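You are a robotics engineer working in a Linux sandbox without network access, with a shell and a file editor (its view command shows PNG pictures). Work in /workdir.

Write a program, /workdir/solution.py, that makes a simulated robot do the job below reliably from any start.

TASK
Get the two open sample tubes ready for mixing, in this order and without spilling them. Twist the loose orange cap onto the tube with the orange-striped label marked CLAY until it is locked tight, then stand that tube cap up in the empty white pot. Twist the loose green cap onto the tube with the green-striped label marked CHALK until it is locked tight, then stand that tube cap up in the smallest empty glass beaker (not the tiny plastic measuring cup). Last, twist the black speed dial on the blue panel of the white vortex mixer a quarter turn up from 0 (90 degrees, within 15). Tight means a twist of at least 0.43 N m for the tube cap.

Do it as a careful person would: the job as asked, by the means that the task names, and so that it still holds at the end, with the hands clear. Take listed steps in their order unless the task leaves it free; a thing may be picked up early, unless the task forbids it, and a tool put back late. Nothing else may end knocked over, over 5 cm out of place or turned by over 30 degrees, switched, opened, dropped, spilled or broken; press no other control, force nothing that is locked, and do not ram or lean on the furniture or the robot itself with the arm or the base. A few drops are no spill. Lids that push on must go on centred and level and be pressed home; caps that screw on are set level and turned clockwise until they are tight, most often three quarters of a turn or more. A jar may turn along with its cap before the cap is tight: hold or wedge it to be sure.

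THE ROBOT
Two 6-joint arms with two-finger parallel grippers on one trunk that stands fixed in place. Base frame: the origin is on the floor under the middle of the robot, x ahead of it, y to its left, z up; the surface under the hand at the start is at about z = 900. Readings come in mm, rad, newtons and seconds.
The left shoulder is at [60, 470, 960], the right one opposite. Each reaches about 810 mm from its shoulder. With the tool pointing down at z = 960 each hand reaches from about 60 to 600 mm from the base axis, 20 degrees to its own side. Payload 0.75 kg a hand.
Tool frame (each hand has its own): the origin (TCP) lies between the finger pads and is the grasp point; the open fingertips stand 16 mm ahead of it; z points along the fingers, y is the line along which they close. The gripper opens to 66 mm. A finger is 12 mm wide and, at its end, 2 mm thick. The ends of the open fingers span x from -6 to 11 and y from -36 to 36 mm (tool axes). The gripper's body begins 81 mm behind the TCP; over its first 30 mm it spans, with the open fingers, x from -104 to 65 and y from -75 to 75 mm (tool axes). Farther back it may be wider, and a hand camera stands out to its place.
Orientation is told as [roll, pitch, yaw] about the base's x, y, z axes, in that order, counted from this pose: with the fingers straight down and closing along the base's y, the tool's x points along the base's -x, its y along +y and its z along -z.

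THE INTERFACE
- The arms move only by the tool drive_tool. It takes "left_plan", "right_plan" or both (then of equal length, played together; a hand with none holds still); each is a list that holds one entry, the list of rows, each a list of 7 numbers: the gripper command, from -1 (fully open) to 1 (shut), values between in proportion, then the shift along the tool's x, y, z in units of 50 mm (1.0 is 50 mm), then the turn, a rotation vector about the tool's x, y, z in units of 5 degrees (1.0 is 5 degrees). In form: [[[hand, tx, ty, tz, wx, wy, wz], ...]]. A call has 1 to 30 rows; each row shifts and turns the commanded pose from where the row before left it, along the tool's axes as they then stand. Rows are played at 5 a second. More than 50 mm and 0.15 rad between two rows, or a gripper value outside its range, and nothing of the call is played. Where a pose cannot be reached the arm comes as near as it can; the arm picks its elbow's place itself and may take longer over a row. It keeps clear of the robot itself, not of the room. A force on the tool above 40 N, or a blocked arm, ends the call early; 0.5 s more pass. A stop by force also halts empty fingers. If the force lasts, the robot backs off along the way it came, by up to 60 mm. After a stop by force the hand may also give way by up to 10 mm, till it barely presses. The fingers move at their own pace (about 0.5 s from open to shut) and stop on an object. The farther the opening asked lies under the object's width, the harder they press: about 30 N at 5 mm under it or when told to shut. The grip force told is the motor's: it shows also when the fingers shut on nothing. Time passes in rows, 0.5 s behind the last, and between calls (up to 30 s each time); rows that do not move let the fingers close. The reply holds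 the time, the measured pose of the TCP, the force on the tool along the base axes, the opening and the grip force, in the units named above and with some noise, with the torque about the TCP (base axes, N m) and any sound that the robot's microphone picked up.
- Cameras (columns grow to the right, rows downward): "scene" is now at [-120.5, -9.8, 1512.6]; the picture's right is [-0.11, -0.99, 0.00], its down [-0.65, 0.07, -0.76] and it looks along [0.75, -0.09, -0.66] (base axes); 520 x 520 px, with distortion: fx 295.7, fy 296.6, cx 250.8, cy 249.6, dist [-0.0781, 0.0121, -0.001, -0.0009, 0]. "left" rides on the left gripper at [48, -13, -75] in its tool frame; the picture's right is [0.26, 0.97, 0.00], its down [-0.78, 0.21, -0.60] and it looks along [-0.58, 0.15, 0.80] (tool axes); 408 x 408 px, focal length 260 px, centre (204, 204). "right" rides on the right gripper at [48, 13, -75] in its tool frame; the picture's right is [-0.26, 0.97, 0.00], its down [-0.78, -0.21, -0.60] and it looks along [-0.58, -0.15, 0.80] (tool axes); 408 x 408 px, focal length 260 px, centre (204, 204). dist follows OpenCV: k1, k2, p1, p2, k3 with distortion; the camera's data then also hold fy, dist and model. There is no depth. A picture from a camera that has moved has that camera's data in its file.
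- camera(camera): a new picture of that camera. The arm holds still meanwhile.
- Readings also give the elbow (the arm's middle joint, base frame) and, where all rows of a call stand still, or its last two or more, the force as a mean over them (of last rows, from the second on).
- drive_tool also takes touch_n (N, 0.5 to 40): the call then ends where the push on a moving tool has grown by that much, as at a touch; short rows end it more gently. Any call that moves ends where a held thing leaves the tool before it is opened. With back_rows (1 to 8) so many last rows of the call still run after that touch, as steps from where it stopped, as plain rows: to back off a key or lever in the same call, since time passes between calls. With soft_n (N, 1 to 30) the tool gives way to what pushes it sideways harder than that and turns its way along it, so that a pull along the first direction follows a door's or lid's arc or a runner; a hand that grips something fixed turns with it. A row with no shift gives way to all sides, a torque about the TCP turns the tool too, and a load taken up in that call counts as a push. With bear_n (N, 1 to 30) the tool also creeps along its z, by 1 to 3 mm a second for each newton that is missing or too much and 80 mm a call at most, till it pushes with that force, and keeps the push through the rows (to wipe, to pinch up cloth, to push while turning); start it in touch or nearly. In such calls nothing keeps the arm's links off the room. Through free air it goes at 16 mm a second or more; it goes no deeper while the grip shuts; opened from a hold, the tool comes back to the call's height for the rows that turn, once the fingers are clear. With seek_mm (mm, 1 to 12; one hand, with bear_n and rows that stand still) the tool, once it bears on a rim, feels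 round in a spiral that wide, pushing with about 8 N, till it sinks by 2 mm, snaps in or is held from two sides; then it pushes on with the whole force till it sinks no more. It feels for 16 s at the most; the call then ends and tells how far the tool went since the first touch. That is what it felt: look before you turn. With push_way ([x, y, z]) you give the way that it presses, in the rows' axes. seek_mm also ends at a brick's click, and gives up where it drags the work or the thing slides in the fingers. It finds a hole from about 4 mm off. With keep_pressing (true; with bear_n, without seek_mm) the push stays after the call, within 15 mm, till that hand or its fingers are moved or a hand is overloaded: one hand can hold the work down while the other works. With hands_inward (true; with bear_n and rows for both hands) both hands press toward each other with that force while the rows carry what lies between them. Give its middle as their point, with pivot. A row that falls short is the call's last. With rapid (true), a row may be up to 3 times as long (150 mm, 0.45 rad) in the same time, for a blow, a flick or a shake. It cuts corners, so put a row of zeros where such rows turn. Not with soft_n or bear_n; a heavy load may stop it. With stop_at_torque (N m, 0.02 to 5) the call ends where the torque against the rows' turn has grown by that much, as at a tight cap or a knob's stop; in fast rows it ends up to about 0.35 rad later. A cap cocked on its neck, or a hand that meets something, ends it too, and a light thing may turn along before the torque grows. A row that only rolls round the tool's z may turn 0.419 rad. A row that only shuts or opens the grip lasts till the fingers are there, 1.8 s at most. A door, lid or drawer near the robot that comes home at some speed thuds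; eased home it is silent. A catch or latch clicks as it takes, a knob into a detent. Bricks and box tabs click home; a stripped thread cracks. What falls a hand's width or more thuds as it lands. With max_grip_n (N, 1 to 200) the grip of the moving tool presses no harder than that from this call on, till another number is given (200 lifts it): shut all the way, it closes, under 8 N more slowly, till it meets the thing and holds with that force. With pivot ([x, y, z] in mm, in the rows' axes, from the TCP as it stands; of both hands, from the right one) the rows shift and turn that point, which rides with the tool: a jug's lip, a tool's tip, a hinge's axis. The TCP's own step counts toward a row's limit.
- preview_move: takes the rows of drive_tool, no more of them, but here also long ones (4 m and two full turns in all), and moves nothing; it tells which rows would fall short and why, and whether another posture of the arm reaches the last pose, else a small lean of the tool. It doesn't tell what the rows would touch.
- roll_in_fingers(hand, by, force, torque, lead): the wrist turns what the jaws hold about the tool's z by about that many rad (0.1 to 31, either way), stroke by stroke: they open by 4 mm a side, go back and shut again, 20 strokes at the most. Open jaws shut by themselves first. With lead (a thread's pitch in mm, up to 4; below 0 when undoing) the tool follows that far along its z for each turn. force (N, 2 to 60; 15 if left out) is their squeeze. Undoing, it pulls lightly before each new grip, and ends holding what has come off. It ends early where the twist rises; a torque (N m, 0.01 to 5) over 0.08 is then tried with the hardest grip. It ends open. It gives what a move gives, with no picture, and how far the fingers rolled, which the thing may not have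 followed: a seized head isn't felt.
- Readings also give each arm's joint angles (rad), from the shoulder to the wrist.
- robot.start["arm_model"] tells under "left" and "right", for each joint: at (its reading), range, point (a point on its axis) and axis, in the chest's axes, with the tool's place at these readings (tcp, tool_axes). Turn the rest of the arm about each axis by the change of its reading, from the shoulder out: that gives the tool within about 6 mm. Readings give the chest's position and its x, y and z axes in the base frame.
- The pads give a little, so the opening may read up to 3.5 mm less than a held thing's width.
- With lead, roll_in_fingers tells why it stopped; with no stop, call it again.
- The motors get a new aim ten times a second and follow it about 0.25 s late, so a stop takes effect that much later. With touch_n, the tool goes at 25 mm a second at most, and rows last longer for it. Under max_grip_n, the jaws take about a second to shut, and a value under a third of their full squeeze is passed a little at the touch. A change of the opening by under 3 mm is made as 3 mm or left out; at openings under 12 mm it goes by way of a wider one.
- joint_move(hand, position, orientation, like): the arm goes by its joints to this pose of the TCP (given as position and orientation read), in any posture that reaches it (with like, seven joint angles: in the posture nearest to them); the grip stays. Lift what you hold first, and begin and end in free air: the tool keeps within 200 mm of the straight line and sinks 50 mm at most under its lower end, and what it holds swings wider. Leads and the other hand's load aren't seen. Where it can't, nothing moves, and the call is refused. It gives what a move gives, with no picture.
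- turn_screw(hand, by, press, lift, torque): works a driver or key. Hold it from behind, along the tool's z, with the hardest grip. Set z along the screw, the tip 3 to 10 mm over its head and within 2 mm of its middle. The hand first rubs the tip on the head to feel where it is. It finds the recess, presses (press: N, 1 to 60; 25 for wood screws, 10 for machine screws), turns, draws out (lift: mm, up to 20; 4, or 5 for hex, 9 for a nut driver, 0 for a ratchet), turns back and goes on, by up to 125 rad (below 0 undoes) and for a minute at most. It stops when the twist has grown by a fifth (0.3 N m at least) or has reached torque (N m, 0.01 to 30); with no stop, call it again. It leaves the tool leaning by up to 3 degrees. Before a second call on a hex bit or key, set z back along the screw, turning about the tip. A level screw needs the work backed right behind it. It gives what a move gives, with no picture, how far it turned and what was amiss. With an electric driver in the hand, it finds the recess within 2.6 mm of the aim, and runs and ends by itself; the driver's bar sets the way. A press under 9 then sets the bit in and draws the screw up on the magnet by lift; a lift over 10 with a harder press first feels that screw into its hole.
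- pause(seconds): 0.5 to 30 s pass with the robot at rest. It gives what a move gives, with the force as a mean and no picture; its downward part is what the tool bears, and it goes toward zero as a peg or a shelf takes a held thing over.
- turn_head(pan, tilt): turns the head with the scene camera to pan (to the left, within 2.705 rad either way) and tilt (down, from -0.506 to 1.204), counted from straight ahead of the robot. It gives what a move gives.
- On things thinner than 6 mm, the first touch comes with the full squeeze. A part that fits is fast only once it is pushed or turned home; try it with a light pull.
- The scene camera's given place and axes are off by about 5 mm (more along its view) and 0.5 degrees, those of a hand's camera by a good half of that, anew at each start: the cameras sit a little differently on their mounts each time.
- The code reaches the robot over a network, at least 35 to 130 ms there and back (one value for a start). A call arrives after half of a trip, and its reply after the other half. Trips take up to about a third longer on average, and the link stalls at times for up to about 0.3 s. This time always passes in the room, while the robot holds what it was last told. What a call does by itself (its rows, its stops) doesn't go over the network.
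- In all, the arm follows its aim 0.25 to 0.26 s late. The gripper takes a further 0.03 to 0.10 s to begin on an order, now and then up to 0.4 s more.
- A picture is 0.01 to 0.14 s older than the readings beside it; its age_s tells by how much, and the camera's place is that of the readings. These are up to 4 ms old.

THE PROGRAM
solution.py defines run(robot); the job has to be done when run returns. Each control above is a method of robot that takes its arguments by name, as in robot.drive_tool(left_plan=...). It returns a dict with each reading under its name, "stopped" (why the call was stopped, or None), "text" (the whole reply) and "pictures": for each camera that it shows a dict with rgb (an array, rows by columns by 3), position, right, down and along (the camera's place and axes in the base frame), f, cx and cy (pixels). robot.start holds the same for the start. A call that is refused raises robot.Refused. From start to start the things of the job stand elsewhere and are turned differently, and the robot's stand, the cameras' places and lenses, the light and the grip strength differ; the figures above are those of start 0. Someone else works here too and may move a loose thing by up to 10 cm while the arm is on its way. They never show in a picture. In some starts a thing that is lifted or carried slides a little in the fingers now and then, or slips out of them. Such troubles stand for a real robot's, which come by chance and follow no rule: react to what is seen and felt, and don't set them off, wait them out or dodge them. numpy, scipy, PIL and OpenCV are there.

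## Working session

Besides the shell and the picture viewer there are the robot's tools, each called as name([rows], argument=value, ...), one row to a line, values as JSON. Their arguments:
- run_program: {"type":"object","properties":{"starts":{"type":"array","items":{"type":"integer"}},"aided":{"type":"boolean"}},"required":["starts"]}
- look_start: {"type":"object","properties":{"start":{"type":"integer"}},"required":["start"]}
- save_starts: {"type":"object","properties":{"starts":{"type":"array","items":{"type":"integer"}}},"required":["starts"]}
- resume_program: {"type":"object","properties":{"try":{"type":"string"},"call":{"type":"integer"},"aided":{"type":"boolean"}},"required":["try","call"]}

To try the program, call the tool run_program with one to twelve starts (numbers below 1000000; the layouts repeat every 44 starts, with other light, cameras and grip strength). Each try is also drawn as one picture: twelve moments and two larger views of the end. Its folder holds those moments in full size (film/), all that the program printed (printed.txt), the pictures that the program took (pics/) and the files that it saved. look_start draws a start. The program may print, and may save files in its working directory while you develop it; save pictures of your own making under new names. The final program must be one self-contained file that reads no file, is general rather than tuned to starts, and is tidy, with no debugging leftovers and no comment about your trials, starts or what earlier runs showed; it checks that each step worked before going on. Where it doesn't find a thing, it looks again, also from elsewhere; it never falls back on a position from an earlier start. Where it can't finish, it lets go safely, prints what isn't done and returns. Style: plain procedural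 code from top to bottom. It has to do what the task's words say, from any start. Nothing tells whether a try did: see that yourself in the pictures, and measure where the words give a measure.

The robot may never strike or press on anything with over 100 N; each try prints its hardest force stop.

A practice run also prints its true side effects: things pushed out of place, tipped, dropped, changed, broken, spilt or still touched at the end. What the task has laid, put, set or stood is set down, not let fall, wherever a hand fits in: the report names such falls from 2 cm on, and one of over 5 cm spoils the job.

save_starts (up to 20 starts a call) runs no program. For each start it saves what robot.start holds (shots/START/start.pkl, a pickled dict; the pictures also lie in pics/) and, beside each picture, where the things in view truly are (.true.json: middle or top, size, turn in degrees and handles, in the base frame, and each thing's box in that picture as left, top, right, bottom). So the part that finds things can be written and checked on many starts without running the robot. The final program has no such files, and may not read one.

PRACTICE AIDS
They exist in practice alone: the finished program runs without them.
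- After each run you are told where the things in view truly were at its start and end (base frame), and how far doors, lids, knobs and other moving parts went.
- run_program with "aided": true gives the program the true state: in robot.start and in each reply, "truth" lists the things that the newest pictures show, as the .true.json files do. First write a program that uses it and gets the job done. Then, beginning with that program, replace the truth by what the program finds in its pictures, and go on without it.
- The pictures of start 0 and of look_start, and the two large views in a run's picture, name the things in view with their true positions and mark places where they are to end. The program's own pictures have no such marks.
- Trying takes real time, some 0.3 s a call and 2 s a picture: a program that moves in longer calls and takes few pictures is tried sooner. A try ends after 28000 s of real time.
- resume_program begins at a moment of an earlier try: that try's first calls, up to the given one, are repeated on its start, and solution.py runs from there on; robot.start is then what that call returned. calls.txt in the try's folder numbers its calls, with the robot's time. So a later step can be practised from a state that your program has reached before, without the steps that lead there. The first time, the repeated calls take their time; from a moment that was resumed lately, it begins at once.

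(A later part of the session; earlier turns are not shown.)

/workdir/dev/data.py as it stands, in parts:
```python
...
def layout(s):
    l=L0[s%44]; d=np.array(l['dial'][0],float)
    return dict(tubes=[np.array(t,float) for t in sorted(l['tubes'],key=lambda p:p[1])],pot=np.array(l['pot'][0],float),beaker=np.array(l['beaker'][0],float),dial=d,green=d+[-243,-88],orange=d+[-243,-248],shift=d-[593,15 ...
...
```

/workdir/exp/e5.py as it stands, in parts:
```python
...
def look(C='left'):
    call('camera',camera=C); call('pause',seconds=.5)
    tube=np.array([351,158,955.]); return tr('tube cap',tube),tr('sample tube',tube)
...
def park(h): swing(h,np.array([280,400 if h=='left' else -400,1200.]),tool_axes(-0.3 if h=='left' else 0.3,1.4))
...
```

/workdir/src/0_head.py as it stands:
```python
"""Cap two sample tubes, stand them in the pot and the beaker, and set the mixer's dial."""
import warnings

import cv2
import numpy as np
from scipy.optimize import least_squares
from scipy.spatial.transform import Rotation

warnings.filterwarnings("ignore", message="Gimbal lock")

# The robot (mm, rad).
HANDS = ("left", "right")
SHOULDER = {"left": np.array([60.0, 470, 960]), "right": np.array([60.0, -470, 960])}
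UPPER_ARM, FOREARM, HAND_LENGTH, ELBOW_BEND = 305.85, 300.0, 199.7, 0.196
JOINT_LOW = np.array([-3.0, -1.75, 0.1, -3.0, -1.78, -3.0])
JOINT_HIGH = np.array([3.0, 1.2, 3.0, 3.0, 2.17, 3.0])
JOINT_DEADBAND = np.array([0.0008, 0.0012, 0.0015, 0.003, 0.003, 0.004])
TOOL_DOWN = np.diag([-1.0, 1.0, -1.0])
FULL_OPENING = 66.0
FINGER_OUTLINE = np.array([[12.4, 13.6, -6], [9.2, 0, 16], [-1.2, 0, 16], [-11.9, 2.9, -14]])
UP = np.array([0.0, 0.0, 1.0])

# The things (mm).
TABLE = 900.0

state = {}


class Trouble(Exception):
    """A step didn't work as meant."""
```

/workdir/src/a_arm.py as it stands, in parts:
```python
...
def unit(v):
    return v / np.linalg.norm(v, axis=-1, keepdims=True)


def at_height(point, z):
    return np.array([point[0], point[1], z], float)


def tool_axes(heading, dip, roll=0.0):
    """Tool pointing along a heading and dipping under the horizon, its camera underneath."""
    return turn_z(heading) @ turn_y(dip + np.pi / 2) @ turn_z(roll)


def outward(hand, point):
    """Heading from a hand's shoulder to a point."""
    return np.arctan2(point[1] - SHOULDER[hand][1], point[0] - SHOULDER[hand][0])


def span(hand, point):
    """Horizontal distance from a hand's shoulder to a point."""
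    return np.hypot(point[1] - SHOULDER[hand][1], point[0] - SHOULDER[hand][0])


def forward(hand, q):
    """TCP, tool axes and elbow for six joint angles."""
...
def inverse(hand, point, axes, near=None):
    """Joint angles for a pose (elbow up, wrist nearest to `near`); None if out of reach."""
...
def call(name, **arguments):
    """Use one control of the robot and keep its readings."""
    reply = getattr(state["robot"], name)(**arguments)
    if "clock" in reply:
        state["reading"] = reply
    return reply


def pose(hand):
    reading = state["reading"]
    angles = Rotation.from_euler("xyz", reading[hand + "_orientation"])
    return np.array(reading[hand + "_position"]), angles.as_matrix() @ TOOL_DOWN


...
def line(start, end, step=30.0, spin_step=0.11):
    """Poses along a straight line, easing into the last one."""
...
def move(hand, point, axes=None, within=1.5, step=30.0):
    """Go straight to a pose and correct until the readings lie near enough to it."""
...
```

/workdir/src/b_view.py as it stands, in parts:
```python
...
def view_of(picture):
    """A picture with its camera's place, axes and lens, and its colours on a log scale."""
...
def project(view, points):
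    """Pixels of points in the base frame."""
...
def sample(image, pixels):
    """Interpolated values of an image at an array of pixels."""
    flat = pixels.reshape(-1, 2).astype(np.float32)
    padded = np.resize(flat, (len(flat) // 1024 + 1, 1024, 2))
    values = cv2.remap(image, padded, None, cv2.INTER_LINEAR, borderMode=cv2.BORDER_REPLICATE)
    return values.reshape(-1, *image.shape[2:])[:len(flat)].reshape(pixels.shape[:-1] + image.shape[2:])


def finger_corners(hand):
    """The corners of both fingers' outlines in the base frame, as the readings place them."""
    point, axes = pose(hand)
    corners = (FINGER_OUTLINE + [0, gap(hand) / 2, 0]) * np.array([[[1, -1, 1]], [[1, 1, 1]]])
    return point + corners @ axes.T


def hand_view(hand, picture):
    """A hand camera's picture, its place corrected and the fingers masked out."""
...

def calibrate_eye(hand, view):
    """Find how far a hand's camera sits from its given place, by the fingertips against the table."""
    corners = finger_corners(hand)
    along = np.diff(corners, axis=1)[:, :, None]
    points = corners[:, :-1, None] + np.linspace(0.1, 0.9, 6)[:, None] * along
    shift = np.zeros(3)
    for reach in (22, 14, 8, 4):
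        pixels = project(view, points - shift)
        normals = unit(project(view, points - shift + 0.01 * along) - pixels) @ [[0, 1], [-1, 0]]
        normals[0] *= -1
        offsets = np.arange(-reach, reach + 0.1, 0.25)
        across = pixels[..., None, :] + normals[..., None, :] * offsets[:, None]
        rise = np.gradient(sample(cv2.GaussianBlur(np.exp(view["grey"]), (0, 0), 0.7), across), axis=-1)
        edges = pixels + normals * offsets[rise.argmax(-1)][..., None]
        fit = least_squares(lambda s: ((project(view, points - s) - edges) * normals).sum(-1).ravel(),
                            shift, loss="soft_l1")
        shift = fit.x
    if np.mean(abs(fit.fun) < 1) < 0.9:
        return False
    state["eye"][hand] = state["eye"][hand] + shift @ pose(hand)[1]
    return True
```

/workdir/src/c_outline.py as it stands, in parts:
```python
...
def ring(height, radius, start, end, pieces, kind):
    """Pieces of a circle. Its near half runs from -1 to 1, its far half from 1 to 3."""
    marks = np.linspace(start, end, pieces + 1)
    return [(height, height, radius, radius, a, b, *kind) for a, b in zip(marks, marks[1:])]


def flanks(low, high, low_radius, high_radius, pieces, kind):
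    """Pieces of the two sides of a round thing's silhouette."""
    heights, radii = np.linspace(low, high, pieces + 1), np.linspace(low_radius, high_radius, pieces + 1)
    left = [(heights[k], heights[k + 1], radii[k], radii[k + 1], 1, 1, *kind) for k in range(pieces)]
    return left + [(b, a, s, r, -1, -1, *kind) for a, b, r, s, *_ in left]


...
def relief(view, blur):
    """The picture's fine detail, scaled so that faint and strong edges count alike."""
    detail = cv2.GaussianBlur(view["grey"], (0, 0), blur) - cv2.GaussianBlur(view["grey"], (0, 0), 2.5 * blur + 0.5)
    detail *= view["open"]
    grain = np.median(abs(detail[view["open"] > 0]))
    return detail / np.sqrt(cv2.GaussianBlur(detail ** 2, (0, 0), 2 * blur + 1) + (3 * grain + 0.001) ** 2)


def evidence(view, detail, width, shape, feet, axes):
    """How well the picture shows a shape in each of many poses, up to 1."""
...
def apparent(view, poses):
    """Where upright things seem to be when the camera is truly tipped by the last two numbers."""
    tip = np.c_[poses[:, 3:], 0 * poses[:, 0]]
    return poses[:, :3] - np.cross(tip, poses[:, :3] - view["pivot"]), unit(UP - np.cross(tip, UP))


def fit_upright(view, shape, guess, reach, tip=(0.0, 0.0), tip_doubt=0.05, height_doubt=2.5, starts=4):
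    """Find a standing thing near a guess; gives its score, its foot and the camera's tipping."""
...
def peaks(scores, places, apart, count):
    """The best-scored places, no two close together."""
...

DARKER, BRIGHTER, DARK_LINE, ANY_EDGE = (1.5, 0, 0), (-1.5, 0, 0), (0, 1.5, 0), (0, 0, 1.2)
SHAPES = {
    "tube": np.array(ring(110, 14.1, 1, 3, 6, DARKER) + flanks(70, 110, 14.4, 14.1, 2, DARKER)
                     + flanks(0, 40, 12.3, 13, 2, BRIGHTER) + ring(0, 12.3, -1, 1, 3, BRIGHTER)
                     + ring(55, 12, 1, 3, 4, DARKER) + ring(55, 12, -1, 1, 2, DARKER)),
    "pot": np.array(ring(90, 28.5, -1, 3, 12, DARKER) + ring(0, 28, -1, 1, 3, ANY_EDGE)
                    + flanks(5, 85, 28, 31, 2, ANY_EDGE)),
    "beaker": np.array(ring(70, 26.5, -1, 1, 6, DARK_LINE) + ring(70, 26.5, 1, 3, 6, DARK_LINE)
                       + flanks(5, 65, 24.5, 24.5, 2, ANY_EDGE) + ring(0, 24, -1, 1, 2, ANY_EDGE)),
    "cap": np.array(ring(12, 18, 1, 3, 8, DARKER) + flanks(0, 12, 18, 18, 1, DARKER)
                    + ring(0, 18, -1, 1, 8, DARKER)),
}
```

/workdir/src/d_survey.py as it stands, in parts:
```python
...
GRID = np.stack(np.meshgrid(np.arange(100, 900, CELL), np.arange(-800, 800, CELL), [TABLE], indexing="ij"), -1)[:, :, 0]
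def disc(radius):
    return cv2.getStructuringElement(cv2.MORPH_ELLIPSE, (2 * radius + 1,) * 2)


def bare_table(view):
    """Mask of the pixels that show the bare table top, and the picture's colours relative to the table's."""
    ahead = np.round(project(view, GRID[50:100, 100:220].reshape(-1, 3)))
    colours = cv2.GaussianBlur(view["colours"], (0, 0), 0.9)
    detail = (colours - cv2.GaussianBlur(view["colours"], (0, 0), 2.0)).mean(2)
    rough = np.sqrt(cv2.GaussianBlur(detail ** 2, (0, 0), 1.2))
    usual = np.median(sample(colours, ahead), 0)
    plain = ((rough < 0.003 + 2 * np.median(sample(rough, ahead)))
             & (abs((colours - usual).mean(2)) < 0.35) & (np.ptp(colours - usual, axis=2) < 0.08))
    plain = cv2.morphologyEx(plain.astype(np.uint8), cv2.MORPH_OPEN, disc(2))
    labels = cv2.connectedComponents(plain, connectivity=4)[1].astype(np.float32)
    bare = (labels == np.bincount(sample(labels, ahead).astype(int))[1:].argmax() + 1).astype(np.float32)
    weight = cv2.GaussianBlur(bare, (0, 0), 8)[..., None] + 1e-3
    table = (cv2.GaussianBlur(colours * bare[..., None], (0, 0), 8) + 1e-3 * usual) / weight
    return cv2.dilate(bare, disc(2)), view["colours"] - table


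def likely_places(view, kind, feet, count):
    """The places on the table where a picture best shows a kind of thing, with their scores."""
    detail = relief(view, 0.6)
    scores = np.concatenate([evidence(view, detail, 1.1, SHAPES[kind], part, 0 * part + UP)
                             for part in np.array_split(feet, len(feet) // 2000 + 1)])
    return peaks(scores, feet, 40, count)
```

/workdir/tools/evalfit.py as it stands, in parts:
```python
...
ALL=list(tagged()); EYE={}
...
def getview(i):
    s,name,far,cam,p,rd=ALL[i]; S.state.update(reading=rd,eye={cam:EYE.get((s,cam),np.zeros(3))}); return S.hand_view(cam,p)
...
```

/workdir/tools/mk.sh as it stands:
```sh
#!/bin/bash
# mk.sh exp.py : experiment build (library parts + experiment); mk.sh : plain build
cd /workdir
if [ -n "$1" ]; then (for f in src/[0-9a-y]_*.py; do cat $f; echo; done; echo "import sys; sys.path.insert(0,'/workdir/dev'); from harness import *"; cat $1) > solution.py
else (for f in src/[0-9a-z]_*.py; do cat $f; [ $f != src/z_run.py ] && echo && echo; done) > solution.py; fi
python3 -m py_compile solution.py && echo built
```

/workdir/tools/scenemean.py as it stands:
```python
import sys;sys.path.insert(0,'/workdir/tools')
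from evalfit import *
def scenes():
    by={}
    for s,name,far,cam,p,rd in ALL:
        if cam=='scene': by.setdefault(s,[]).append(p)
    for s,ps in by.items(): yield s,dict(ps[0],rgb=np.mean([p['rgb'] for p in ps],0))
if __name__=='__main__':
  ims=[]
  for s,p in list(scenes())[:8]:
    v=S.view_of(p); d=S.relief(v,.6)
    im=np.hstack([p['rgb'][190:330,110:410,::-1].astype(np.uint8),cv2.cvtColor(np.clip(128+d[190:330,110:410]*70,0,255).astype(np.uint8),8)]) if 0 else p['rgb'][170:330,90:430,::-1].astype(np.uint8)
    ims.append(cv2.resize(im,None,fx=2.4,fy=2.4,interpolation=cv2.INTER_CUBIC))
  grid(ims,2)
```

```bash
cd /workdir; python - <<'E'
s=open('src/0_head.py').read()
s=s.replace("from scipy.spatial.transform","from scipy.spatial import cKDTree\nfrom scipy.spatial.transform")
s=s.replace('''TABLE = 900.0
''','''TABLE = 900.0
JOBS = (("CLAY tube", "orange cap", "pot"), ("CHALK tube", "green cap", "beaker"))
KINDS = {"pot": "pot", "orange cap": "orange", "green cap": "green", "dial": "dial",
         "CLAY tube": "tube", "CHALK tube": "tube", "beaker": "beaker"}
SIZES = {"tube": (15, 113), "orange": (18, 12), "green": (18, 12), "pot": (32, 90), "beaker": (28, 71)}
RIM = 110.0
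DIAL_HEIGHT, DIAL_DIP = 53.0, 0.63
''')
open('src/0_head.py','w').write(s)

s=open('src/b_view.py').read()
s=s.replace('''def finger_corners''','''def hues(view):
    """Brightness, redness and blueness of each pixel, relative to the white things in the picture."""
    low, high = np.percentile(view["grey"][view["open"] > 0], [70, 95])
    white = np.median(view["colours"][(view["grey"] >= low) & (view["grey"] <= high)], 0)
    return (view["colours"] - white) @ np.float32([[1 / 3, 1, 0], [1 / 3, -1, -1], [1 / 3, 0, 1]])


def finger_corners''')
s=s.replace('''def calibrate_eye''','''def look(hand):
    """Take a picture with a hand's camera."""
    picture = call("camera", camera=hand)["pictures"][hand]
    if hand not in state["calibrated"] and calibrate_eye(hand, hand_view(hand, picture)):
        state["calibrated"].add(hand)
    return hand_view(hand, picture)


def calibrate_eye''')
open('src/b_view.py','w').write(s)

s=open('src/c_outline.py').read()
a=s.index('DARKER, BRIGHTER')
s=s[:a]+'''DARKER, BRIGHTER, DARK_LINE, ANY_EDGE = (1.5, 0, 0), (-1.5, 0, 0), (0, 1.5, 0), (0, 0, 1.2)
CAP = ring(12, 17.8, 1, 3, 8, DARKER) + flanks(0, 12, 17.8, 17.8, 1, DARKER) + ring(0, 17.8, -1, 1, 8, DARKER)
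TUBE_FOOT = flanks(0, 40, 12.3, 13, 2, BRIGHTER) + ring(0, 12.3, -1, 1, 3, BRIGHTER)
SHAPES = {
    "tube": (ring(RIM, 14.1, 1, 3, 6, DARKER) + flanks(70, RIM, 14.4, 14.1, 2, DARKER) + TUBE_FOOT
             + ring(55, 12, 1, 3, 4, DARKER) + ring(55, 12, -1, 1, 2, DARKER)),
    "distant tube": (ring(RIM, 14.1, 1, 3, 2, DARKER) + flanks(0, RIM, 13, 14, 4, DARKER)
                     + ring(0, 13, -1, 1, 2, DARKER) + ring(55, 12, 1, 3, 2, DARKER)),
    "side of tube": flanks(10, RIM, 13.4, 14.2, 7, ANY_EDGE) + ring(RIM, 14.2, -1, 1, 4, ANY_EDGE),
    "capped tube": (ring(113.5, 17.8, 1, 3, 8, DARKER) + flanks(101.5, 113.5, 17.8, 17.8, 1, DARKER)
                    + ring(101.5, 17.8, -1, 1, 8, DARKER) + TUBE_FOOT),
    "orange": CAP,
    "green": CAP,
    "pot": ring(90, 28.5, -1, 3, 12, DARKER) + ring(0, 28, -1, 1, 3, ANY_EDGE) + flanks(5, 85, 28, 31, 2, ANY_EDGE),
    "distant pot": ring(90, 27, -1, 3, 8, DARKER) + ring(0, 29, -1, 1, 3, DARKER) + flanks(5, 85, 29, 31, 2, ANY_EDGE),
    "beaker": (ring(70, 26.5, -1, 1, 8, DARK_LINE) + ring(70, 26.5, 1, 3, 6, DARK_LINE)
               + flanks(25, 65, 24, 24, 1, ANY_EDGE)),
    "distant beaker": ring(70, 26.5, -1, 1, 4, DARK_LINE) + flanks(5, 70, 23, 24, 2, DARK_LINE),
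}
SHAPES = {name: np.array(pieces) for name, pieces in SHAPES.items()}


# ---------------------------------------------------------------- matching painted things

def circle(centre, radius, across=np.eye(3)[:2]):
    """Points round a circle in the plane of two directions."""
    angles = np.arange(12) * np.pi / 6
    return centre + radius * np.c_[np.cos(angles), np.sin(angles)] @ across


def on_panel(spots, depth=14.0):
    """Points given leftward and upward on the mixer's panel, from the table under its knob's face."""
    spots = np.reshape(spots, (-1, 2))
    return DIAL_HEIGHT * UP + spots @ PANEL[:2] + depth * PANEL[2]


def painted(hue, paint):
    """How closely each pixel matches a paint, from 0 to 1."""
    return np.exp(-0.5 * (((hue - np.float32(PAINTS[paint])) / np.float32([0.3, 0.15, 0.15])) ** 2).sum(-1))


def resemblance(view, hue, kind, feet):
    """How well the picture shows a kind's pattern of paints at each of many places, from 0 to 1."""
    shares = [sample(painted(hue, paint), project(view, feet[:, None] + points)).mean(1)
              for paint, points in PATTERNS[kind]]
    return np.prod(shares, 0) ** (1 / len(shares))


PAINTS = {"orange": (-0.65, 0.58, -0.55), "green": (-0.7, -0.57, -0.42), "blue": (-0.72, -0.28, 0.19),
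          "black": (-1.25, 0, 0.04), "white": (-0.1, 0, 0)}
PANEL = np.array([[0, 1, 0], [np.sin(DIAL_DIP), 0, np.cos(DIAL_DIP)], [np.cos(DIAL_DIP), 0, -np.sin(DIAL_DIP)]])
PATTERNS = {paint: [(paint, circle(12 * UP, 5)), (paint, circle(9 * UP, 13)), ("white", circle(6 * UP, 28))]
            for paint in ("orange", "green")}
PATTERNS["dial"] = [("black", on_panel(circle(0, 8, np.eye(2)), 0)),
                    ("blue", on_panel([(y, z) for y in (-21, 22, 66) for z in (-20, -10, 0, 10)])),
                    ("white", on_panel([(y, z) for y in (-15, 5, 25, 45, 65) for z in (-35, 36)]))]
'''
open('src/c_outline.py','w').write(s)

s=open('src/d_survey.py').read()
a=s.index('def likely_places')
s=s[:a]
s=s.replace('''"""Mask of the pixels that show the bare table top, and the picture's colours relative to the table's."""''','''"""Mask of the pixels that show the bare table top."""''')
a=s.index('    weight = cv2.GaussianBlur(bare')
s=s[:a]+'''    return cv2.dilate(bare, disc(2))


def silhouette(view, name, margin):
    """Mask of the pixels that a thing covers, with a margin in mm."""
    radius, height = SIZES[KINDS[name]]
    foot = state["places"][name]
    hull = project(view, np.vstack([circle(foot, radius + margin), circle(foot + height * UP, radius + margin)]))
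    return cv2.fillConvexPoly(np.zeros(view["grey"].shape, np.uint8), cv2.convexHull(hull.astype(np.int32)), 1) > 0


def leads_in(view, kind):
    """The places within reach where a picture best shows a kind of thing, with their scores."""
    feet = np.stack(np.meshgrid(np.arange(state["edge"], 860, 4.0), np.arange(-560, 560, 2.5), [TABLE]), -1).reshape(-1, 3)
    feet = feet[np.minimum(span("left", feet.T), span("right", feet.T)) < 800]
    feet = feet[sample(view["open"], project(view, feet + 10 * UP)) > 0.5]
    hue = hues(view)
    if kind in PATTERNS:
        middle = cv2.dilate(painted(hue, PATTERNS[kind][0][0]), disc(2))
        feet = feet[sample(middle, project(view, feet + PATTERNS[kind][0][1].mean(0))) > 0.3]
        return peaks(resemblance(view, hue, kind, feet), feet, 40, 3) if len(feet) else []
    pale = cv2.GaussianBlur(hue[..., 0], (0, 0), 1.5)
    feet = feet[sample(pale, project(view, feet + 15 * UP)) > -0.55]
    shape = SHAPES["distant " + kind if view["dist"] is not None else kind]
    detail, width = (relief(view, 0.6), 1.1) if view["dist"] is not None else (relief(view, 1.3), 2.2)
    scores = [evidence(view, detail, width, shape, part, 0 * part + UP) for part in np.array_split(feet, 40)]
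    return peaks(np.concatenate(scores), feet, 40, 8)


def warmth(view, foot, tip):
    """Above 0 for the orange stripe and brown clay in a tube, below 0 for the green stripe and chalk."""
    foot, axis = (a[0] for a in apparent(view, np.r_[foot, tip][None]))
    body = np.vstack([circle(foot + height * axis, radius) for height in range(5, 75, 2) for radius in (6, 11)])
    around = circle(foot + 30 * axis, 45)
    hue = hues(view)
    return np.clip(sample(hue, project(view, body))[:, 1] - np.median(sample(hue, project(view, around))[:, 1]), -0.1, 0.1).mean()


def inspect(place):
    """A slanting picture of a place on the table, from the nearer hand."""
    hand = min(HANDS, key=lambda h: span(h, place))
    axes = tool_axes(outward(hand, place) + (0.3 if hand == "left" else -0.3), 0.6, np.pi)
    point = at_height(place, 1135) - 165 * unit(at_height(axes[:, 2], 0))
    if state["out"] != hand:
        park()
    go_to(hand, point, axes)
    view = look(hand)
    move(hand, *aloft(hand, point, axes), within=25)
    return view


def recognise(view, kind, guess):
    """The name and place of the thing of this kind that a hand's picture shows near a guess, if any."""
    if kind in PATTERNS:
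        found = [(score, foot) for score, foot in leads_in(view, kind) if np.linalg.norm(foot - guess) < 45]
        score, foot = found[0] if found else (0, guess)
    else:
        score, foot, tip = fit_upright(view, SHAPES[kind], guess + 3 * UP, 36)
    note("recognise", kind, view, score, foot)
    if score < SURE[kind]:
        return None, None
    if kind == "tube":
        note("warmth", warmth(view, foot, tip))
        return "CLAY tube" if warmth(view, foot, tip) > 0 else "CHALK tube", foot
    return next(name for name in KINDS if KINDS[name] == kind), foot


def find(kind, scene):
    """Find the missing things of a kind: follow up the scene picture's leads, then search the bench."""
    places = state["places"]
    wanted = [name for name in KINDS if KINDS[name] == kind and name not in state["done"]]
    if all(name in places for name in wanted):
        return
    tried = []
    for lookout in [None] + LOOKOUTS:
        leads = leads_in(scene if lookout is None else inspect(np.array(lookout)), kind)
        for score, lead in leads[:5]:
            if score < 0.28 or any(np.linalg.norm(lead - other) < 35 for other in tried + list(places.values())):
                continue
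            tried.append(lead)
            note("lead", kind, score, lead)
            if kind in PATTERNS and score > 0.6:
                name, foot = wanted[0], lead
            else:
                name, foot = recognise(inspect(lead), kind, lead)
            if name in wanted and name not in places:
                places[name] = lead if np.linalg.norm(foot - lead) < 28 else at_height(foot, TABLE)
            if all(name in places for name in wanted):
                return
    raise Trouble("can't find the " + " or the ".join(name for name in wanted if name not in places))


def map_clutter(view, bare):
    """Points that fill what else may stand on the table, as high as the scene picture allows."""
    hidden = (bare < 0.5).astype(np.uint8)
    for name in state["places"]:
        if name != "dial":
            hidden[silhouette(view, name, 18)] = 0
    hidden = cv2.morphologyEx(hidden, cv2.MORPH_OPEN, disc(3)).astype(np.float32)
    columns, points = GRID[::2, ::2].reshape(-1, 3), []
    columns = columns[columns[:, 0] > state["edge"] + 20]
    for height in range(0, 105, 10):
        columns = columns[sample(hidden, project(view, columns + height * UP)) > 0.5]
        points.append(columns + height * UP)
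    return np.vstack(points)


def survey():
    """Park the hands, bring the places of all things up to date and map the clutter."""
    park()
    pictures = [call("camera", camera="scene")["pictures"]["scene"] for _ in range(2)]
    scene = view_of(dict(pictures[0], rgb=np.mean([picture["rgb"] for picture in pictures], 0)))
    bare = bare_table(scene)
    state["edge"] = GRID[np.argmax(sample(bare, project(scene, GRID[:, 100:220])).mean(1) > 0.5), 0, 0]
    detail = relief(scene, 0.9)
    for name in [name for name in state["places"] if name not in state["done"] and name != "dial"]:
        area = silhouette(scene, name, 3)
        note("same", name, np.corrcoef(detail[area], state["detail"][area])[0, 1])
        if np.corrcoef(detail[area], state["detail"][area])[0, 1] < 0.6:
            del state["places"][name]
    state["detail"] = detail
    for kind in dict.fromkeys(KINDS.values()):
        find(kind, scene)
    state["clutter"] = cKDTree(map_clutter(scene, bare))
    note("survey", scene)


SURE = {"tube": 0.42, "pot": 0.6, "beaker": 0.36, "orange": 0.4, "green": 0.4, "dial": 0.4}
LOOKOUTS = [(x, y, TABLE) for y in (-300, -100, 100, 300) for x in (640, 430)]
'''
open('src/d_survey.py','w').write(s)
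E
cat > tools/evalsurvey2.py <<'E'
import sys;sys.path.insert(0,'/workdir/tools')
from scenemean import *
np.set_printoptions(precision=2)
S.state['edge']=270
def TR(s):
    l=layout(s); return dict(tube=l['tubes'],pot=[l['pot']],beaker=[l['beaker']],orange=[l['orange']],green=[l['green']],dial=[l['dial']])
def one(a):
    s,p=a; v=S.view_of(p); out=f'{s}: '; t=time.time()
    for k,T in TR(s).items():
        L=S.leads_in(v,k); out+=k[0]+' '+' '.join(('*' if min(np.linalg.norm(f[:2]-t) for t in T)<30 else '')+'%d'%(100*sc) for sc,f in L[:5 if k in('tube','beaker') else 2])+' | '
    return out+'%.0fs'%(time.time()-t)
def two(i):
    s,name,far,cam,p,rd=ALL[i]; v=getview(i); l=layout(s); out=[]
    others=dict(clay=l['tubes'][0],chalk=l['tubes'][1],pot=l['pot'],beaker=l['beaker'],cup=l['shift']+[542,-295],jar=l['shift']+[790,-20],big=l['shift']+[408,-437],blue=l['shift']+[341,-490],mixer=l['shift']+[600,110],mouse=l['shift']+[700,-290])
    for n,P in others.items():
        px=S.project(v,np.r_[P,950])
        if not(50<px[0]<360 and 50<px[1]<300) or S.sample(v['open'],px[None])[0]<.5: continue
        for k in ('tube','beaker','pot'):
            sc,f,tip=S.fit_upright(v,S.SHAPES[k],np.r_[P,903],30,starts=2); out.append((k,n,sc,S.warmth(v,f,tip),s))
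    return out
if 's' in sys.argv[1]: print('\n'.join(Pool(2).map(one,list(scenes()))))
if 'h' in sys.argv[1]:
    R=sum(Pool(2).map(two,[i for i,a in enumerate(ALL) if a[2]==2]),[])
    for k in ('tube','beaker','pot'):
        print(k,*[f"{n}({len(a)}) {min(a):.2f}/{np.median(a):.2f}/{max(a):.2f}" for n in dict.fromkeys(r[1] for r in R) for a in [[r[2] for r in R if r[:2]==(k,n)]]],sep=' | ')
    for n in('clay','chalk'): print(n,np.sort([round(r[3]*1000) for r in R if r[:2]==('tube',n) and r[2]>.42]))
E
echo 'def note(*a): pass' > src/y_note.py; tools/mk.sh; python tools/evalsurvey2.py sh
```

```text
built
10: t *68 *61 51 40 *39 | p *70 42 | b *70 35 35 34 33 | o *82 | g *91 44 | d *88 51 | 7s
13: t *71 *69 55 42 42 | p *71 49 | b *69 41 35 34 33 | o *82 | g *87 28 | d *89 53 | 7s
15: t *82 *66 60 43 42 | p *74 50 | b *42 41 40 35 32 | o *86 | g *92 30 | d *87 51 | 8s
2: t *83 *79 46 45 45 | p *70 39 | b *63 41 37 36 31 | o *80 | g *90 38 | d *87 48 | 8s
22: t *76 *52 42 42 41 | p *71 47 | b *49 35 34 31 29 | o *81 | g *94 37 | d *87 41 | 8s
23: t *81 49 44 43 40 | p *74 42 | b *65 38 37 31 30 | o *85 | g *93 28 | d *69 52 | 7s
29: t *82 *65 47 43 43 | p *65 51 | b *70 40 39 36 34 | o *79 | g *93 36 | d *90 47 | 7s
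30: t *73 *68 63 44 42 | p *66 54 | b *55 41 37 35 35 | o *73 | g *87 43 | d *85 49 | 8s
35: t *64 *62 49 49 45 | p *81 54 | b *53 40 37 36 35 | o *81 | g *92 41 | d *90 49 | 8s
39: t *79 48 43 42 40 | p *70 45 | b *65 40 40 37 36 | o *80 | g *93 | d *91 49 | 9s
43: t *76 *74 41 38 38 | p *62 41 | b *67 38 35 33 30 | o *82 | g *90 36 | d *87 41 | 7s
6: t *75 *66 52 42 38 | p *73 45 | b *66 40 38 34 33 | o *84 | g *88 42 | d *88 52 | 7s
tube | chalk(24) 0.18/0.53/0.74 | clay(23) 0.27/0.56/0.74 | pot(20) 0.26/0.33/0.41 | beaker(22) 0.20/0.26/0.30 | jar(23) 0.14/0.19/0.26 | mixer(13) 0.16/0.24/0.30 | mouse(7) 0.12/0.21/0.37 | big(1) 0.29/0.29/0.29 | cup(3) 0.17/0.19/0.28
beaker | chalk(24) 0.13/0.18/0.27 | clay(23) 0.10/0.19/0.23 | pot(20) 0.25/0.38/0.45 | beaker(22) 0.42/0.50/0.63 | jar(23) 0.15/0.21/0.62 | mixer(13) 0.15/0.21/0.35 | mouse(7) 0.17/0.22/0.29 | big(1) 0.25/0.25/0.25 | cup(3) 0.13/0.14/0.16
pot | chalk(24) 0.18/0.25/0.29 | clay(23) 0.19/0.25/0.29 | pot(20) 0.43/0.81/0.91 | beaker(22) 0.27/0.34/0.63 | jar(23) 0.06/0.22/0.31 | mixer(13) 0.17/0.31/0.49 | mouse(7) 0.18/0.27/0.33 | big(1) 0.31/0.31/0.31 | cup(3) 0.19/0.21/0.23
clay [-4  1  2  4  4  6  7  7  7  7  9 11 12 13 14 15 17 18]
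chalk [-23 -19 -19 -18 -18 -17 -17 -16 -16 -16 -15 -15 -15 -15 -15 -15 -15 -14]
```

```bash
cd /workdir; python - <<'E'
s=open('src/d_survey.py').read()
a=s.index('def recognise'); b=s.index('def map_clutter')
s=s[:a]+'''def confirm(kind, lead):
    """Look closely at a lead; gives the thing's place and warmth, or None if it is something else."""
    view = inspect(lead)
    if kind in PATTERNS:
        found = [(score, foot) for score, foot in leads_in(view, kind) if np.linalg.norm(foot - lead) < 45]
        (score, foot), tip = found[0] if found else (0, lead), np.zeros(2)
    else:
        score, foot, tip = fit_upright(view, SHAPES[kind], lead + 3 * UP, 36)
    note("confirm", kind, view, score, foot, tip, warmth(view, foot, tip))
    if score < SURE[kind] or any(np.linalg.norm(foot - other) < 30 for other in state["places"].values()):
        return None
    return lead if np.linalg.norm(foot - lead) < 30 else at_height(foot, TABLE), warmth(view, foot, tip)


def find(kind, scene):
    """Find the missing things of a kind: follow up the scene picture's leads, then search the bench."""
    missing = [name for name in KINDS if KINDS[name] == kind and name not in state["places"]]
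    found, tried = [], list(state["places"].values())
    for lookout in [None] + LOOKOUTS:
        if len(found) == len(missing):
            break
        for score, lead in leads_in(scene if lookout is None else inspect(np.array(lookout)), kind)[:5]:
            if len(found) < len(missing) and score > 0.3 and all(np.linalg.norm(lead - other) > 36 for other in tried):
                note("lead", kind, score, lead)
                thing = (lead, 0) if kind in PATTERNS and score > 0.6 else confirm(kind, lead)
                tried.append(lead)
                if thing and all(np.linalg.norm(thing[0] - other[0]) > 30 for other in found):
                    found.append(thing)
    if len(found) < len(missing):
        raise Trouble("can't find the " + " and the ".join(missing))
    for name, (place, _) in zip(missing, sorted(found, key=lambda thing: -thing[1])):
        state["places"][name] = place


'''+s[b:]
open('src/d_survey.py','w').write(s)
E
cat > src/e_plan.py <<'E'
# ---------------------------------------------------------------- planning
# A stance is (hand, veer, dip, roll): the tool heads `veer` off the line from its shoulder.
# A route is a list of poses (point, axes) joined by straight lines.

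OPENING = 58.0
ENOUGH_ROOM = 22.0
GRASPS = {"cap": (6.5, 12), "tube": (92, 0), "capped tube": (107.5, 3)}    # height, distance ahead of the TCP
HOLD_HEIGHT, HOLD_DIP = 68.0, 0.08
VEERS = (0.3, -0.3, 0.55, -0.55, 0.8, -0.8, 1.1, -1.1)

FINGER_BALLS = np.array([[4, 3, 10, 7], [2, 6, -6, 11], [8, 10, -26, 13], [-8, 10, -26, 13],
                         [14, 14, -50, 16], [-14, 14, -50, 16], [0, 14, -72, 18]]) + [0, OPENING / 2, 0, 0]
HAND_BALLS = np.vstack([FINGER_BALLS, FINGER_BALLS * [1, -1, 1, 1], [[0, y, -92, 22] for y in range(-58, 59, 29)],
                        [[51, 13, -87, 17], [51, -13, -87, 17], [-50, 0, -124, 25], [-90, 0, -124, 25]],
                        [[0, 0, z, 42] for z in (-135, -170, -205)]])


def axes_at(stance, point):
    hand, veer, dip, roll = stance
    return tool_axes(outward(hand, point) + veer, dip, roll)


def grasp_pose(grasp, stance, place, back=0.0, lift=0.0):
    """The pose that grasps a thing at a place, drawn back along the tool or lifted."""
    height, ahead = GRASPS[grasp]
    axes = axes_at(stance, place)
    return place + (height + lift) * UP - (ahead + back) * axes[:, 2], axes


def aloft(hand, point, axes):
    """A pose high above a point, drawn in toward the shoulder as far as the reach demands."""
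    inward = unit(at_height(SHOULDER[hand] - point, 0))
    for distance in range(0, 300, 20):
        high = at_height(point + distance * inward, 1190)
        if np.linalg.norm(high - HAND_LENGTH * axes[:, 2] - SHOULDER[hand]) < 575:
            break
    return high, axes


def arm_balls(hand, q):
    """Balls (x, y, z, radius) that enclose a hand and its forearm."""
    point, axes, elbow = forward(hand, q)
    forearm = elbow + np.outer([0.3, 0.5, 0.7, 0.85], point - HAND_LENGTH * axes[:, 2] - elbow)
    return np.vstack([np.c_[point + HAND_BALLS[:, :3] @ axes.T, HAND_BALLS[:, 3]], np.c_[forearm, [42] * 4]])


def thing_balls(name, foot):
    radius, height = SIZES[KINDS[name]]
    heights = np.linspace(height - 0.7 * radius, min(height - 0.7 * radius, radius), 5)
    return np.c_[foot + np.outer(heights, UP), [1.1 * radius] * 5]


def things_but(*names):
    """Balls that enclose the things on the bench, except those named."""
    return np.vstack([thing_balls(name, foot) for name, foot in state["places"].items() if name not in names + ("dial",)])


def room(hand, route, obstacles, load=None):
    """Least margin in mm that an arm and its load keep along a route: to things, the table and the arm's limits."""
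    q, least, balls = None, ENOUGH_ROOM, []
    for point, axes in route[:1] + [step for a, b in zip(route, route[1:]) for step in line(a, b, 40, 0.25)]:
        last, q = q, inverse(hand, point, axes, q)
        if q is None or (last is not None and abs(q - last).max() > 0.8):
            return -1000.0
        stretch = np.linalg.norm(point - HAND_LENGTH * axes[:, 2] - SHOULDER[hand])
        balls.append(arm_balls(hand, q))
        lowest = (balls[-1][:, 2] - balls[-1][:, 3])[2 * len(FINGER_BALLS):].min()
        least = min(least, 602 - stretch, 150 * min((q - JOINT_LOW).min(), (JOINT_HIGH - q).min()), lowest - TABLE + 12)
        if load:
            grasp = "cap" if "cap" in load else "tube"
            balls.append(thing_balls(load, point + GRASPS[grasp][1] * axes[:, 2] - (GRASPS[grasp][0] + 15 * (load in state["capped"])) * UP))
    balls = np.vstack(balls)
    balls = balls[balls[:, 2] - balls[:, 3] < max(obstacles[:, 2] + obstacles[:, 3]) + 40]
    if len(balls):
        apart = cdist(balls[:, :3], obstacles[:, :3]) - obstacles[:, 3] - balls[:, 3:]
        clutter = state["clutter"].query(balls[:, :3], distance_upper_bound=80)[0] - balls[:, 3]
        least = min(least, apart.min(), max(clutter.min() + 10, 8 + 0.2 * clutter.min()))
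    return least


def cramp(margin):
    """The cost of working with so little room."""
    return (ENOUGH_ROOM - margin) ** 2 / 20 + 100 * (margin < 0)


def cheapest(options, cost):
    """The cheapest of some options, listed by preference, and its cost."""
    best = (None, np.inf)
    for rank, option in enumerate(options):
        if best[1] < 0.1 * rank + 0.5:
            break
        best = min(best, (option, cost(option) + 0.1 * rank), key=lambda pair: pair[1])
    return best


def reach_route(grasp, stance, place):
    """From high up, by the two places to look from, to the grasp."""
    route = [grasp_pose(grasp, stance, place, back) for back in standoffs(grasp, stance) + (0,)]
    return [aloft(stance[0], *route[0])] + route


def standoffs(grasp, stance):
    return (110, 40) if stance[2] > 1.5 else (150, 70)


def shift_cost(name, stance, spot):
    """The cost of carrying a thing low over the table to a spot."""
    grasp, place = grasp_of(name), state["places"][name]
    others = things_but(name)
    margin = room(stance[0], reach_route(grasp, stance, spot), others)
    if margin > 0:
        margin = min(margin, room(stance[0], reach_route(grasp, stance, place), others))
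    if margin > 0:
        carry = [grasp_pose(grasp, stance, end, lift=15) for end in (place, spot)]
        margin = min(margin, room(stance[0], carry, others, name))
    return cramp(margin)


def grasp_of(name):
    return "cap" if "cap" in name else "capped tube" if name in state["capped"] else "tube"


def plan_shift(name, spot):
    """The best stance for carrying a thing to a spot, and its cost."""
    place = state["places"][name]
    dips = (1.2, 0.95) if "cap" in name else (0.9, 0.7, 0.5)
    stances = [(hand, veer, dip, np.pi) for dip in dips for hand in HANDS for veer in VEERS[:6]
               if max(span(hand, place), span(hand, spot)) < 580 + 200 * np.cos(dip)]
    return cheapest(stances, lambda stance: shift_cost(name, stance, spot))


def hold_pose(stance, place, back=0.0, lift=0.0):
    axes = axes_at(stance, place)
    return place + (HOLD_HEIGHT + lift) * UP - back * unit(at_height(axes[:, 2], 0)), axes


def hold_route(stance, place):
    standoff = hold_pose(stance, place, 65, 12)
    return [aloft(stance[0], *standoff), standoff, hold_pose(stance, place, 0), hold_pose(stance, place, -14)]


def plan_hold(tube, spot, capper):
    """The best stance for holding a tube at a spot while the other hand twists, and its cost."""
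    holder, others = HANDS[capper == "left"], things_but(tube)
    twisting = min(room(capper, [(spot + height * UP, axes_at((capper, 0, np.pi / 2, roll), spot)) for height in (150, 116)], others)
                   for roll in (-1.6, -0.8, 0, 0.8))
    if twisting < 0 or span(holder, spot) > 780:
        return None, np.inf
    stances = [(holder, veer, HOLD_DIP, 0.0) for veer in (0.0,) + VEERS[:6]]
    stance, cost = cheapest(stances, lambda stance: cramp(room(holder, hold_route(stance, spot), others)))
    return stance, cost + cramp(twisting)


def fetch_route(stance, cap_place, spot):
    """From the cap's place up and over to the tube."""
    raised = grasp_pose("cap", stance, cap_place, lift=125)
    return [grasp_pose("cap", stance, cap_place), raised, grasp_pose("cap", stance, spot, lift=135)]


def plan_fetch(tube, cap, cap_place, spot, hold):
    """The best stance for bringing a cap to the held tube, and its cost."""
    capper = HANDS[hold[0] == "left"]
    if span(capper, cap_place) > 560:
        return None, np.inf
    holding = arm_balls(hold[0], inverse(hold[0], *hold_pose(hold, spot)))
    others = np.vstack([things_but(tube, cap), holding[2 * len(FINGER_BALLS):]])
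    around = np.vstack([others, holding, thing_balls(tube, spot)])
    stances = [(capper, 0.0, np.pi / 2, roll) for roll in (0, -0.5, 0.5, -1, 1, -1.5, 1.5, -2, 2, -2.5, 2.5)]
    return cheapest(stances, lambda stance: cramp(min(room(capper, reach_route("cap", stance, cap_place), around),
                                                      room(capper, fetch_route(stance, cap_place, spot), others))))


def free_spots(name):
    """Spots on the bare table where a thing could be put, nearest first."""
    spots = np.array([[x, y, TABLE] for x in np.arange(state["edge"] + 55, 600, 25) for y in range(-350, 351, 25)])
    others = things_but(name)
    apart = (cdist(spots[:, :2], others[:, :2]) - others[:, 3]).min(1)
    spots = spots[(apart > 55) & (state["clutter"].query(spots)[0] > 45)]
    return spots[np.argsort(np.linalg.norm(spots - state["places"][name], axis=1))]


def plan_capping(tube, cap):
    """The cheapest way to cap a tube, where it stands or at a better spot: (spot, shift, hold, fetch)."""
    place, best = state["places"][tube], (np.inf, None)
    for spot in [place] + list(free_spots(tube)):
        moving = 0 if spot is place else 10 + np.linalg.norm(spot - place) / 40
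        if moving > best[0]:
            break
        for capper in HANDS:
            hold, cost = plan_hold(tube, spot, capper)
            if moving + cost >= min(best[0], 100):
                continue
            fetch, fetching = (None, 0) if tube in state["capped"] else plan_fetch(tube, cap, state["places"][cap], spot, hold)
            if fetching > 8:
                fetch, fetching = None, 8
            if moving + cost + fetching < best[0]:
                shift, shifting = (None, 0) if spot is place else plan_shift(tube, spot)
                best = min(best, (moving + cost + fetching + shifting, (spot, shift, hold, fetch)), key=lambda pair: pair[0])
    note("plan", best)
    if best[0] >= 100:
        raise Trouble(f"no room to cap the {tube}")
    return best[1]


def plan_cap_spot(tube, cap, hold):
    """A spot from which the twisting hand can fetch the cap, and the stance for carrying it there."""
    place, best = state["places"][cap], (np.inf, None)
    for spot in free_spots(cap):
        cost = np.linalg.norm(spot - place) / 40
        if cost > best[0]:
            break
        cost += 3 * plan_fetch(tube, cap, spot, state["places"][tube], hold)[1]
        if cost < best[0]:
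            shift, shifting = plan_shift(cap, spot)
            best = min(best, (cost + shifting, (spot, shift)), key=lambda pair: pair[0])
    note("plan", best)
    if best[0] >= 100:
        raise Trouble(f"no room to fetch the {cap}")
    return best[1]


def deliver_route(stance, vessel, place):
    """From the place where the hand looks at a vessel, over its mouth and down into it."""
    above = grasp_pose("capped tube", stance, place, lift=SIZES[KINDS[vessel]][1] + 16)
    before = above[0] - 65 * unit(at_height(above[1][:, 2], 0)), above[1]
    return [before, above, grasp_pose("capped tube", stance, place, lift=3)]


def plan_delivery(tube, vessel, spot):
    """The best stances for taking a capped tube from a spot and standing it in a vessel, and their cost."""
    others, target = things_but(tube, vessel), state["places"][vessel]

    def cost(stance):
        route = deliver_route(stance, vessel, target)
        leave = grasp_pose("capped tube", stance, target, 70, 3)
        margin = room(stance[0], route, others, tube)
        if margin > 0:
            margin = min(margin, room(stance[0], [route[-1], leave, aloft(stance[0], *leave)], others))
        if margin > 0:
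            margin = min(margin, room(stance[0], reach_route("capped tube", stance, spot), things_but(tube)))
        if margin > 0:
            margin = min(margin, room(stance[0], carry_route(stance, spot, route[0]), things_but(tube), tube))
        return cramp(margin)

    stances = [(hand, veer, dip, np.pi) for dip in (0.7, 0.55, 0.4, 0.28, 0.9) for hand in HANDS for veer in VEERS[:6]
               if max(span(hand, spot), span(hand, target)) < 580 + 200 * np.cos(dip)]
    return cheapest(stances, cost)


def carry_route(stance, spot, end):
    """Up from a spot until the tube clears everything, then across to an end pose."""
    return [grasp_pose("capped tube", stance, spot), grasp_pose("capped tube", stance, spot, lift=end[0][2] - TABLE - 107.5), end]
E
sed -i 's/^from scipy.spatial import cKDTree/from scipy.spatial import cKDTree\nfrom scipy.spatial.distance import cdist/' src/0_head.py; tools/mk.sh
cat > tools/evalplan.py <<'E'
import sys;sys.path.insert(0,'/workdir/tools')
from scenemean import *
np.set_printoptions(precision=0)
SC={s%44:p for s,p in scenes()}
def setup(s):
    l=layout(s); P=lambda q:np.r_[q,900.]
    # clutter from a pictured layout, shifted with the bench
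    r=s if s in SC else 2; lr=layout(r); v=S.view_of(SC[r]); bare=S.bare_table(v)
    pl=lambda l:{'pot':P(l['pot']),'beaker':P(l['beaker']),'CLAY tube':P(l['tubes'][0]),'CHALK tube':P(l['tubes'][1]),'orange cap':P(l['orange']),'green cap':P(l['green']),'dial':P(l['dial'])}
    S.state.update(places=pl(lr),capped=set(),done=set()); S.state['edge']=S.GRID[np.argmax(S.sample(bare,S.project(v,S.GRID[:,100:220])).mean(1)>.5),0,0]
    d=np.r_[l['shift']-lr['shift'],0]; S.state['clutter']=S.cKDTree(S.map_clutter(v,bare)+d); S.state['edge']+=d[0]; S.state['places']=pl(l)
def one(s):
    setup(s); out=f'{s:2d} e{S.state["edge"]:.0f}'; t=time.time(); PL=S.state['places']; costs=[]
    S.note=lambda k,b,*a:costs.append(b[0])
    for tube,cap,ves in S.JOBS:
        try:
            out+=' || '
            for it in range(4):
                spot,shift,hold,fetch=S.plan_capping(tube,cap)
                if shift: out+=f'T{np.linalg.norm(spot-PL[tube]):.0f}({costs[-1]:.0f}) '; PL[tube]=spot
                elif fetch is None: spot,shift=S.plan_cap_spot(tube,cap,hold); out+=f'C{np.linalg.norm(spot-PL[cap]):.0f}({costs[-1]:.0f}) '; PL[cap]=spot
                else: out+=f'hold {hold[0][0]}{hold[1]} {PL[tube][:2]}({costs[-1]:.0f}) '; break
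            del PL[cap]; S.state['capped'].add(tube)
            st,c=S.plan_delivery(tube,ves,PL[tube]); out+=f'D {st and (st[0][0],st[1],st[2])}({c:.0f})'; PL[tube]=PL[ves]
        except S.Trouble as e: out+=str(e)
    return out+' %.0fs'%(time.time()-t)
if __name__=='__main__': print('\n'.join(Pool(2).map(one,list(map(int,sys.argv[1:])) or range(44),1)))
E
time python tools/evalplan.py
```

```text
built
Still running in the background as job /tmp/bash_jobs.1000/afbe2b050c03 (pid 4806).
```

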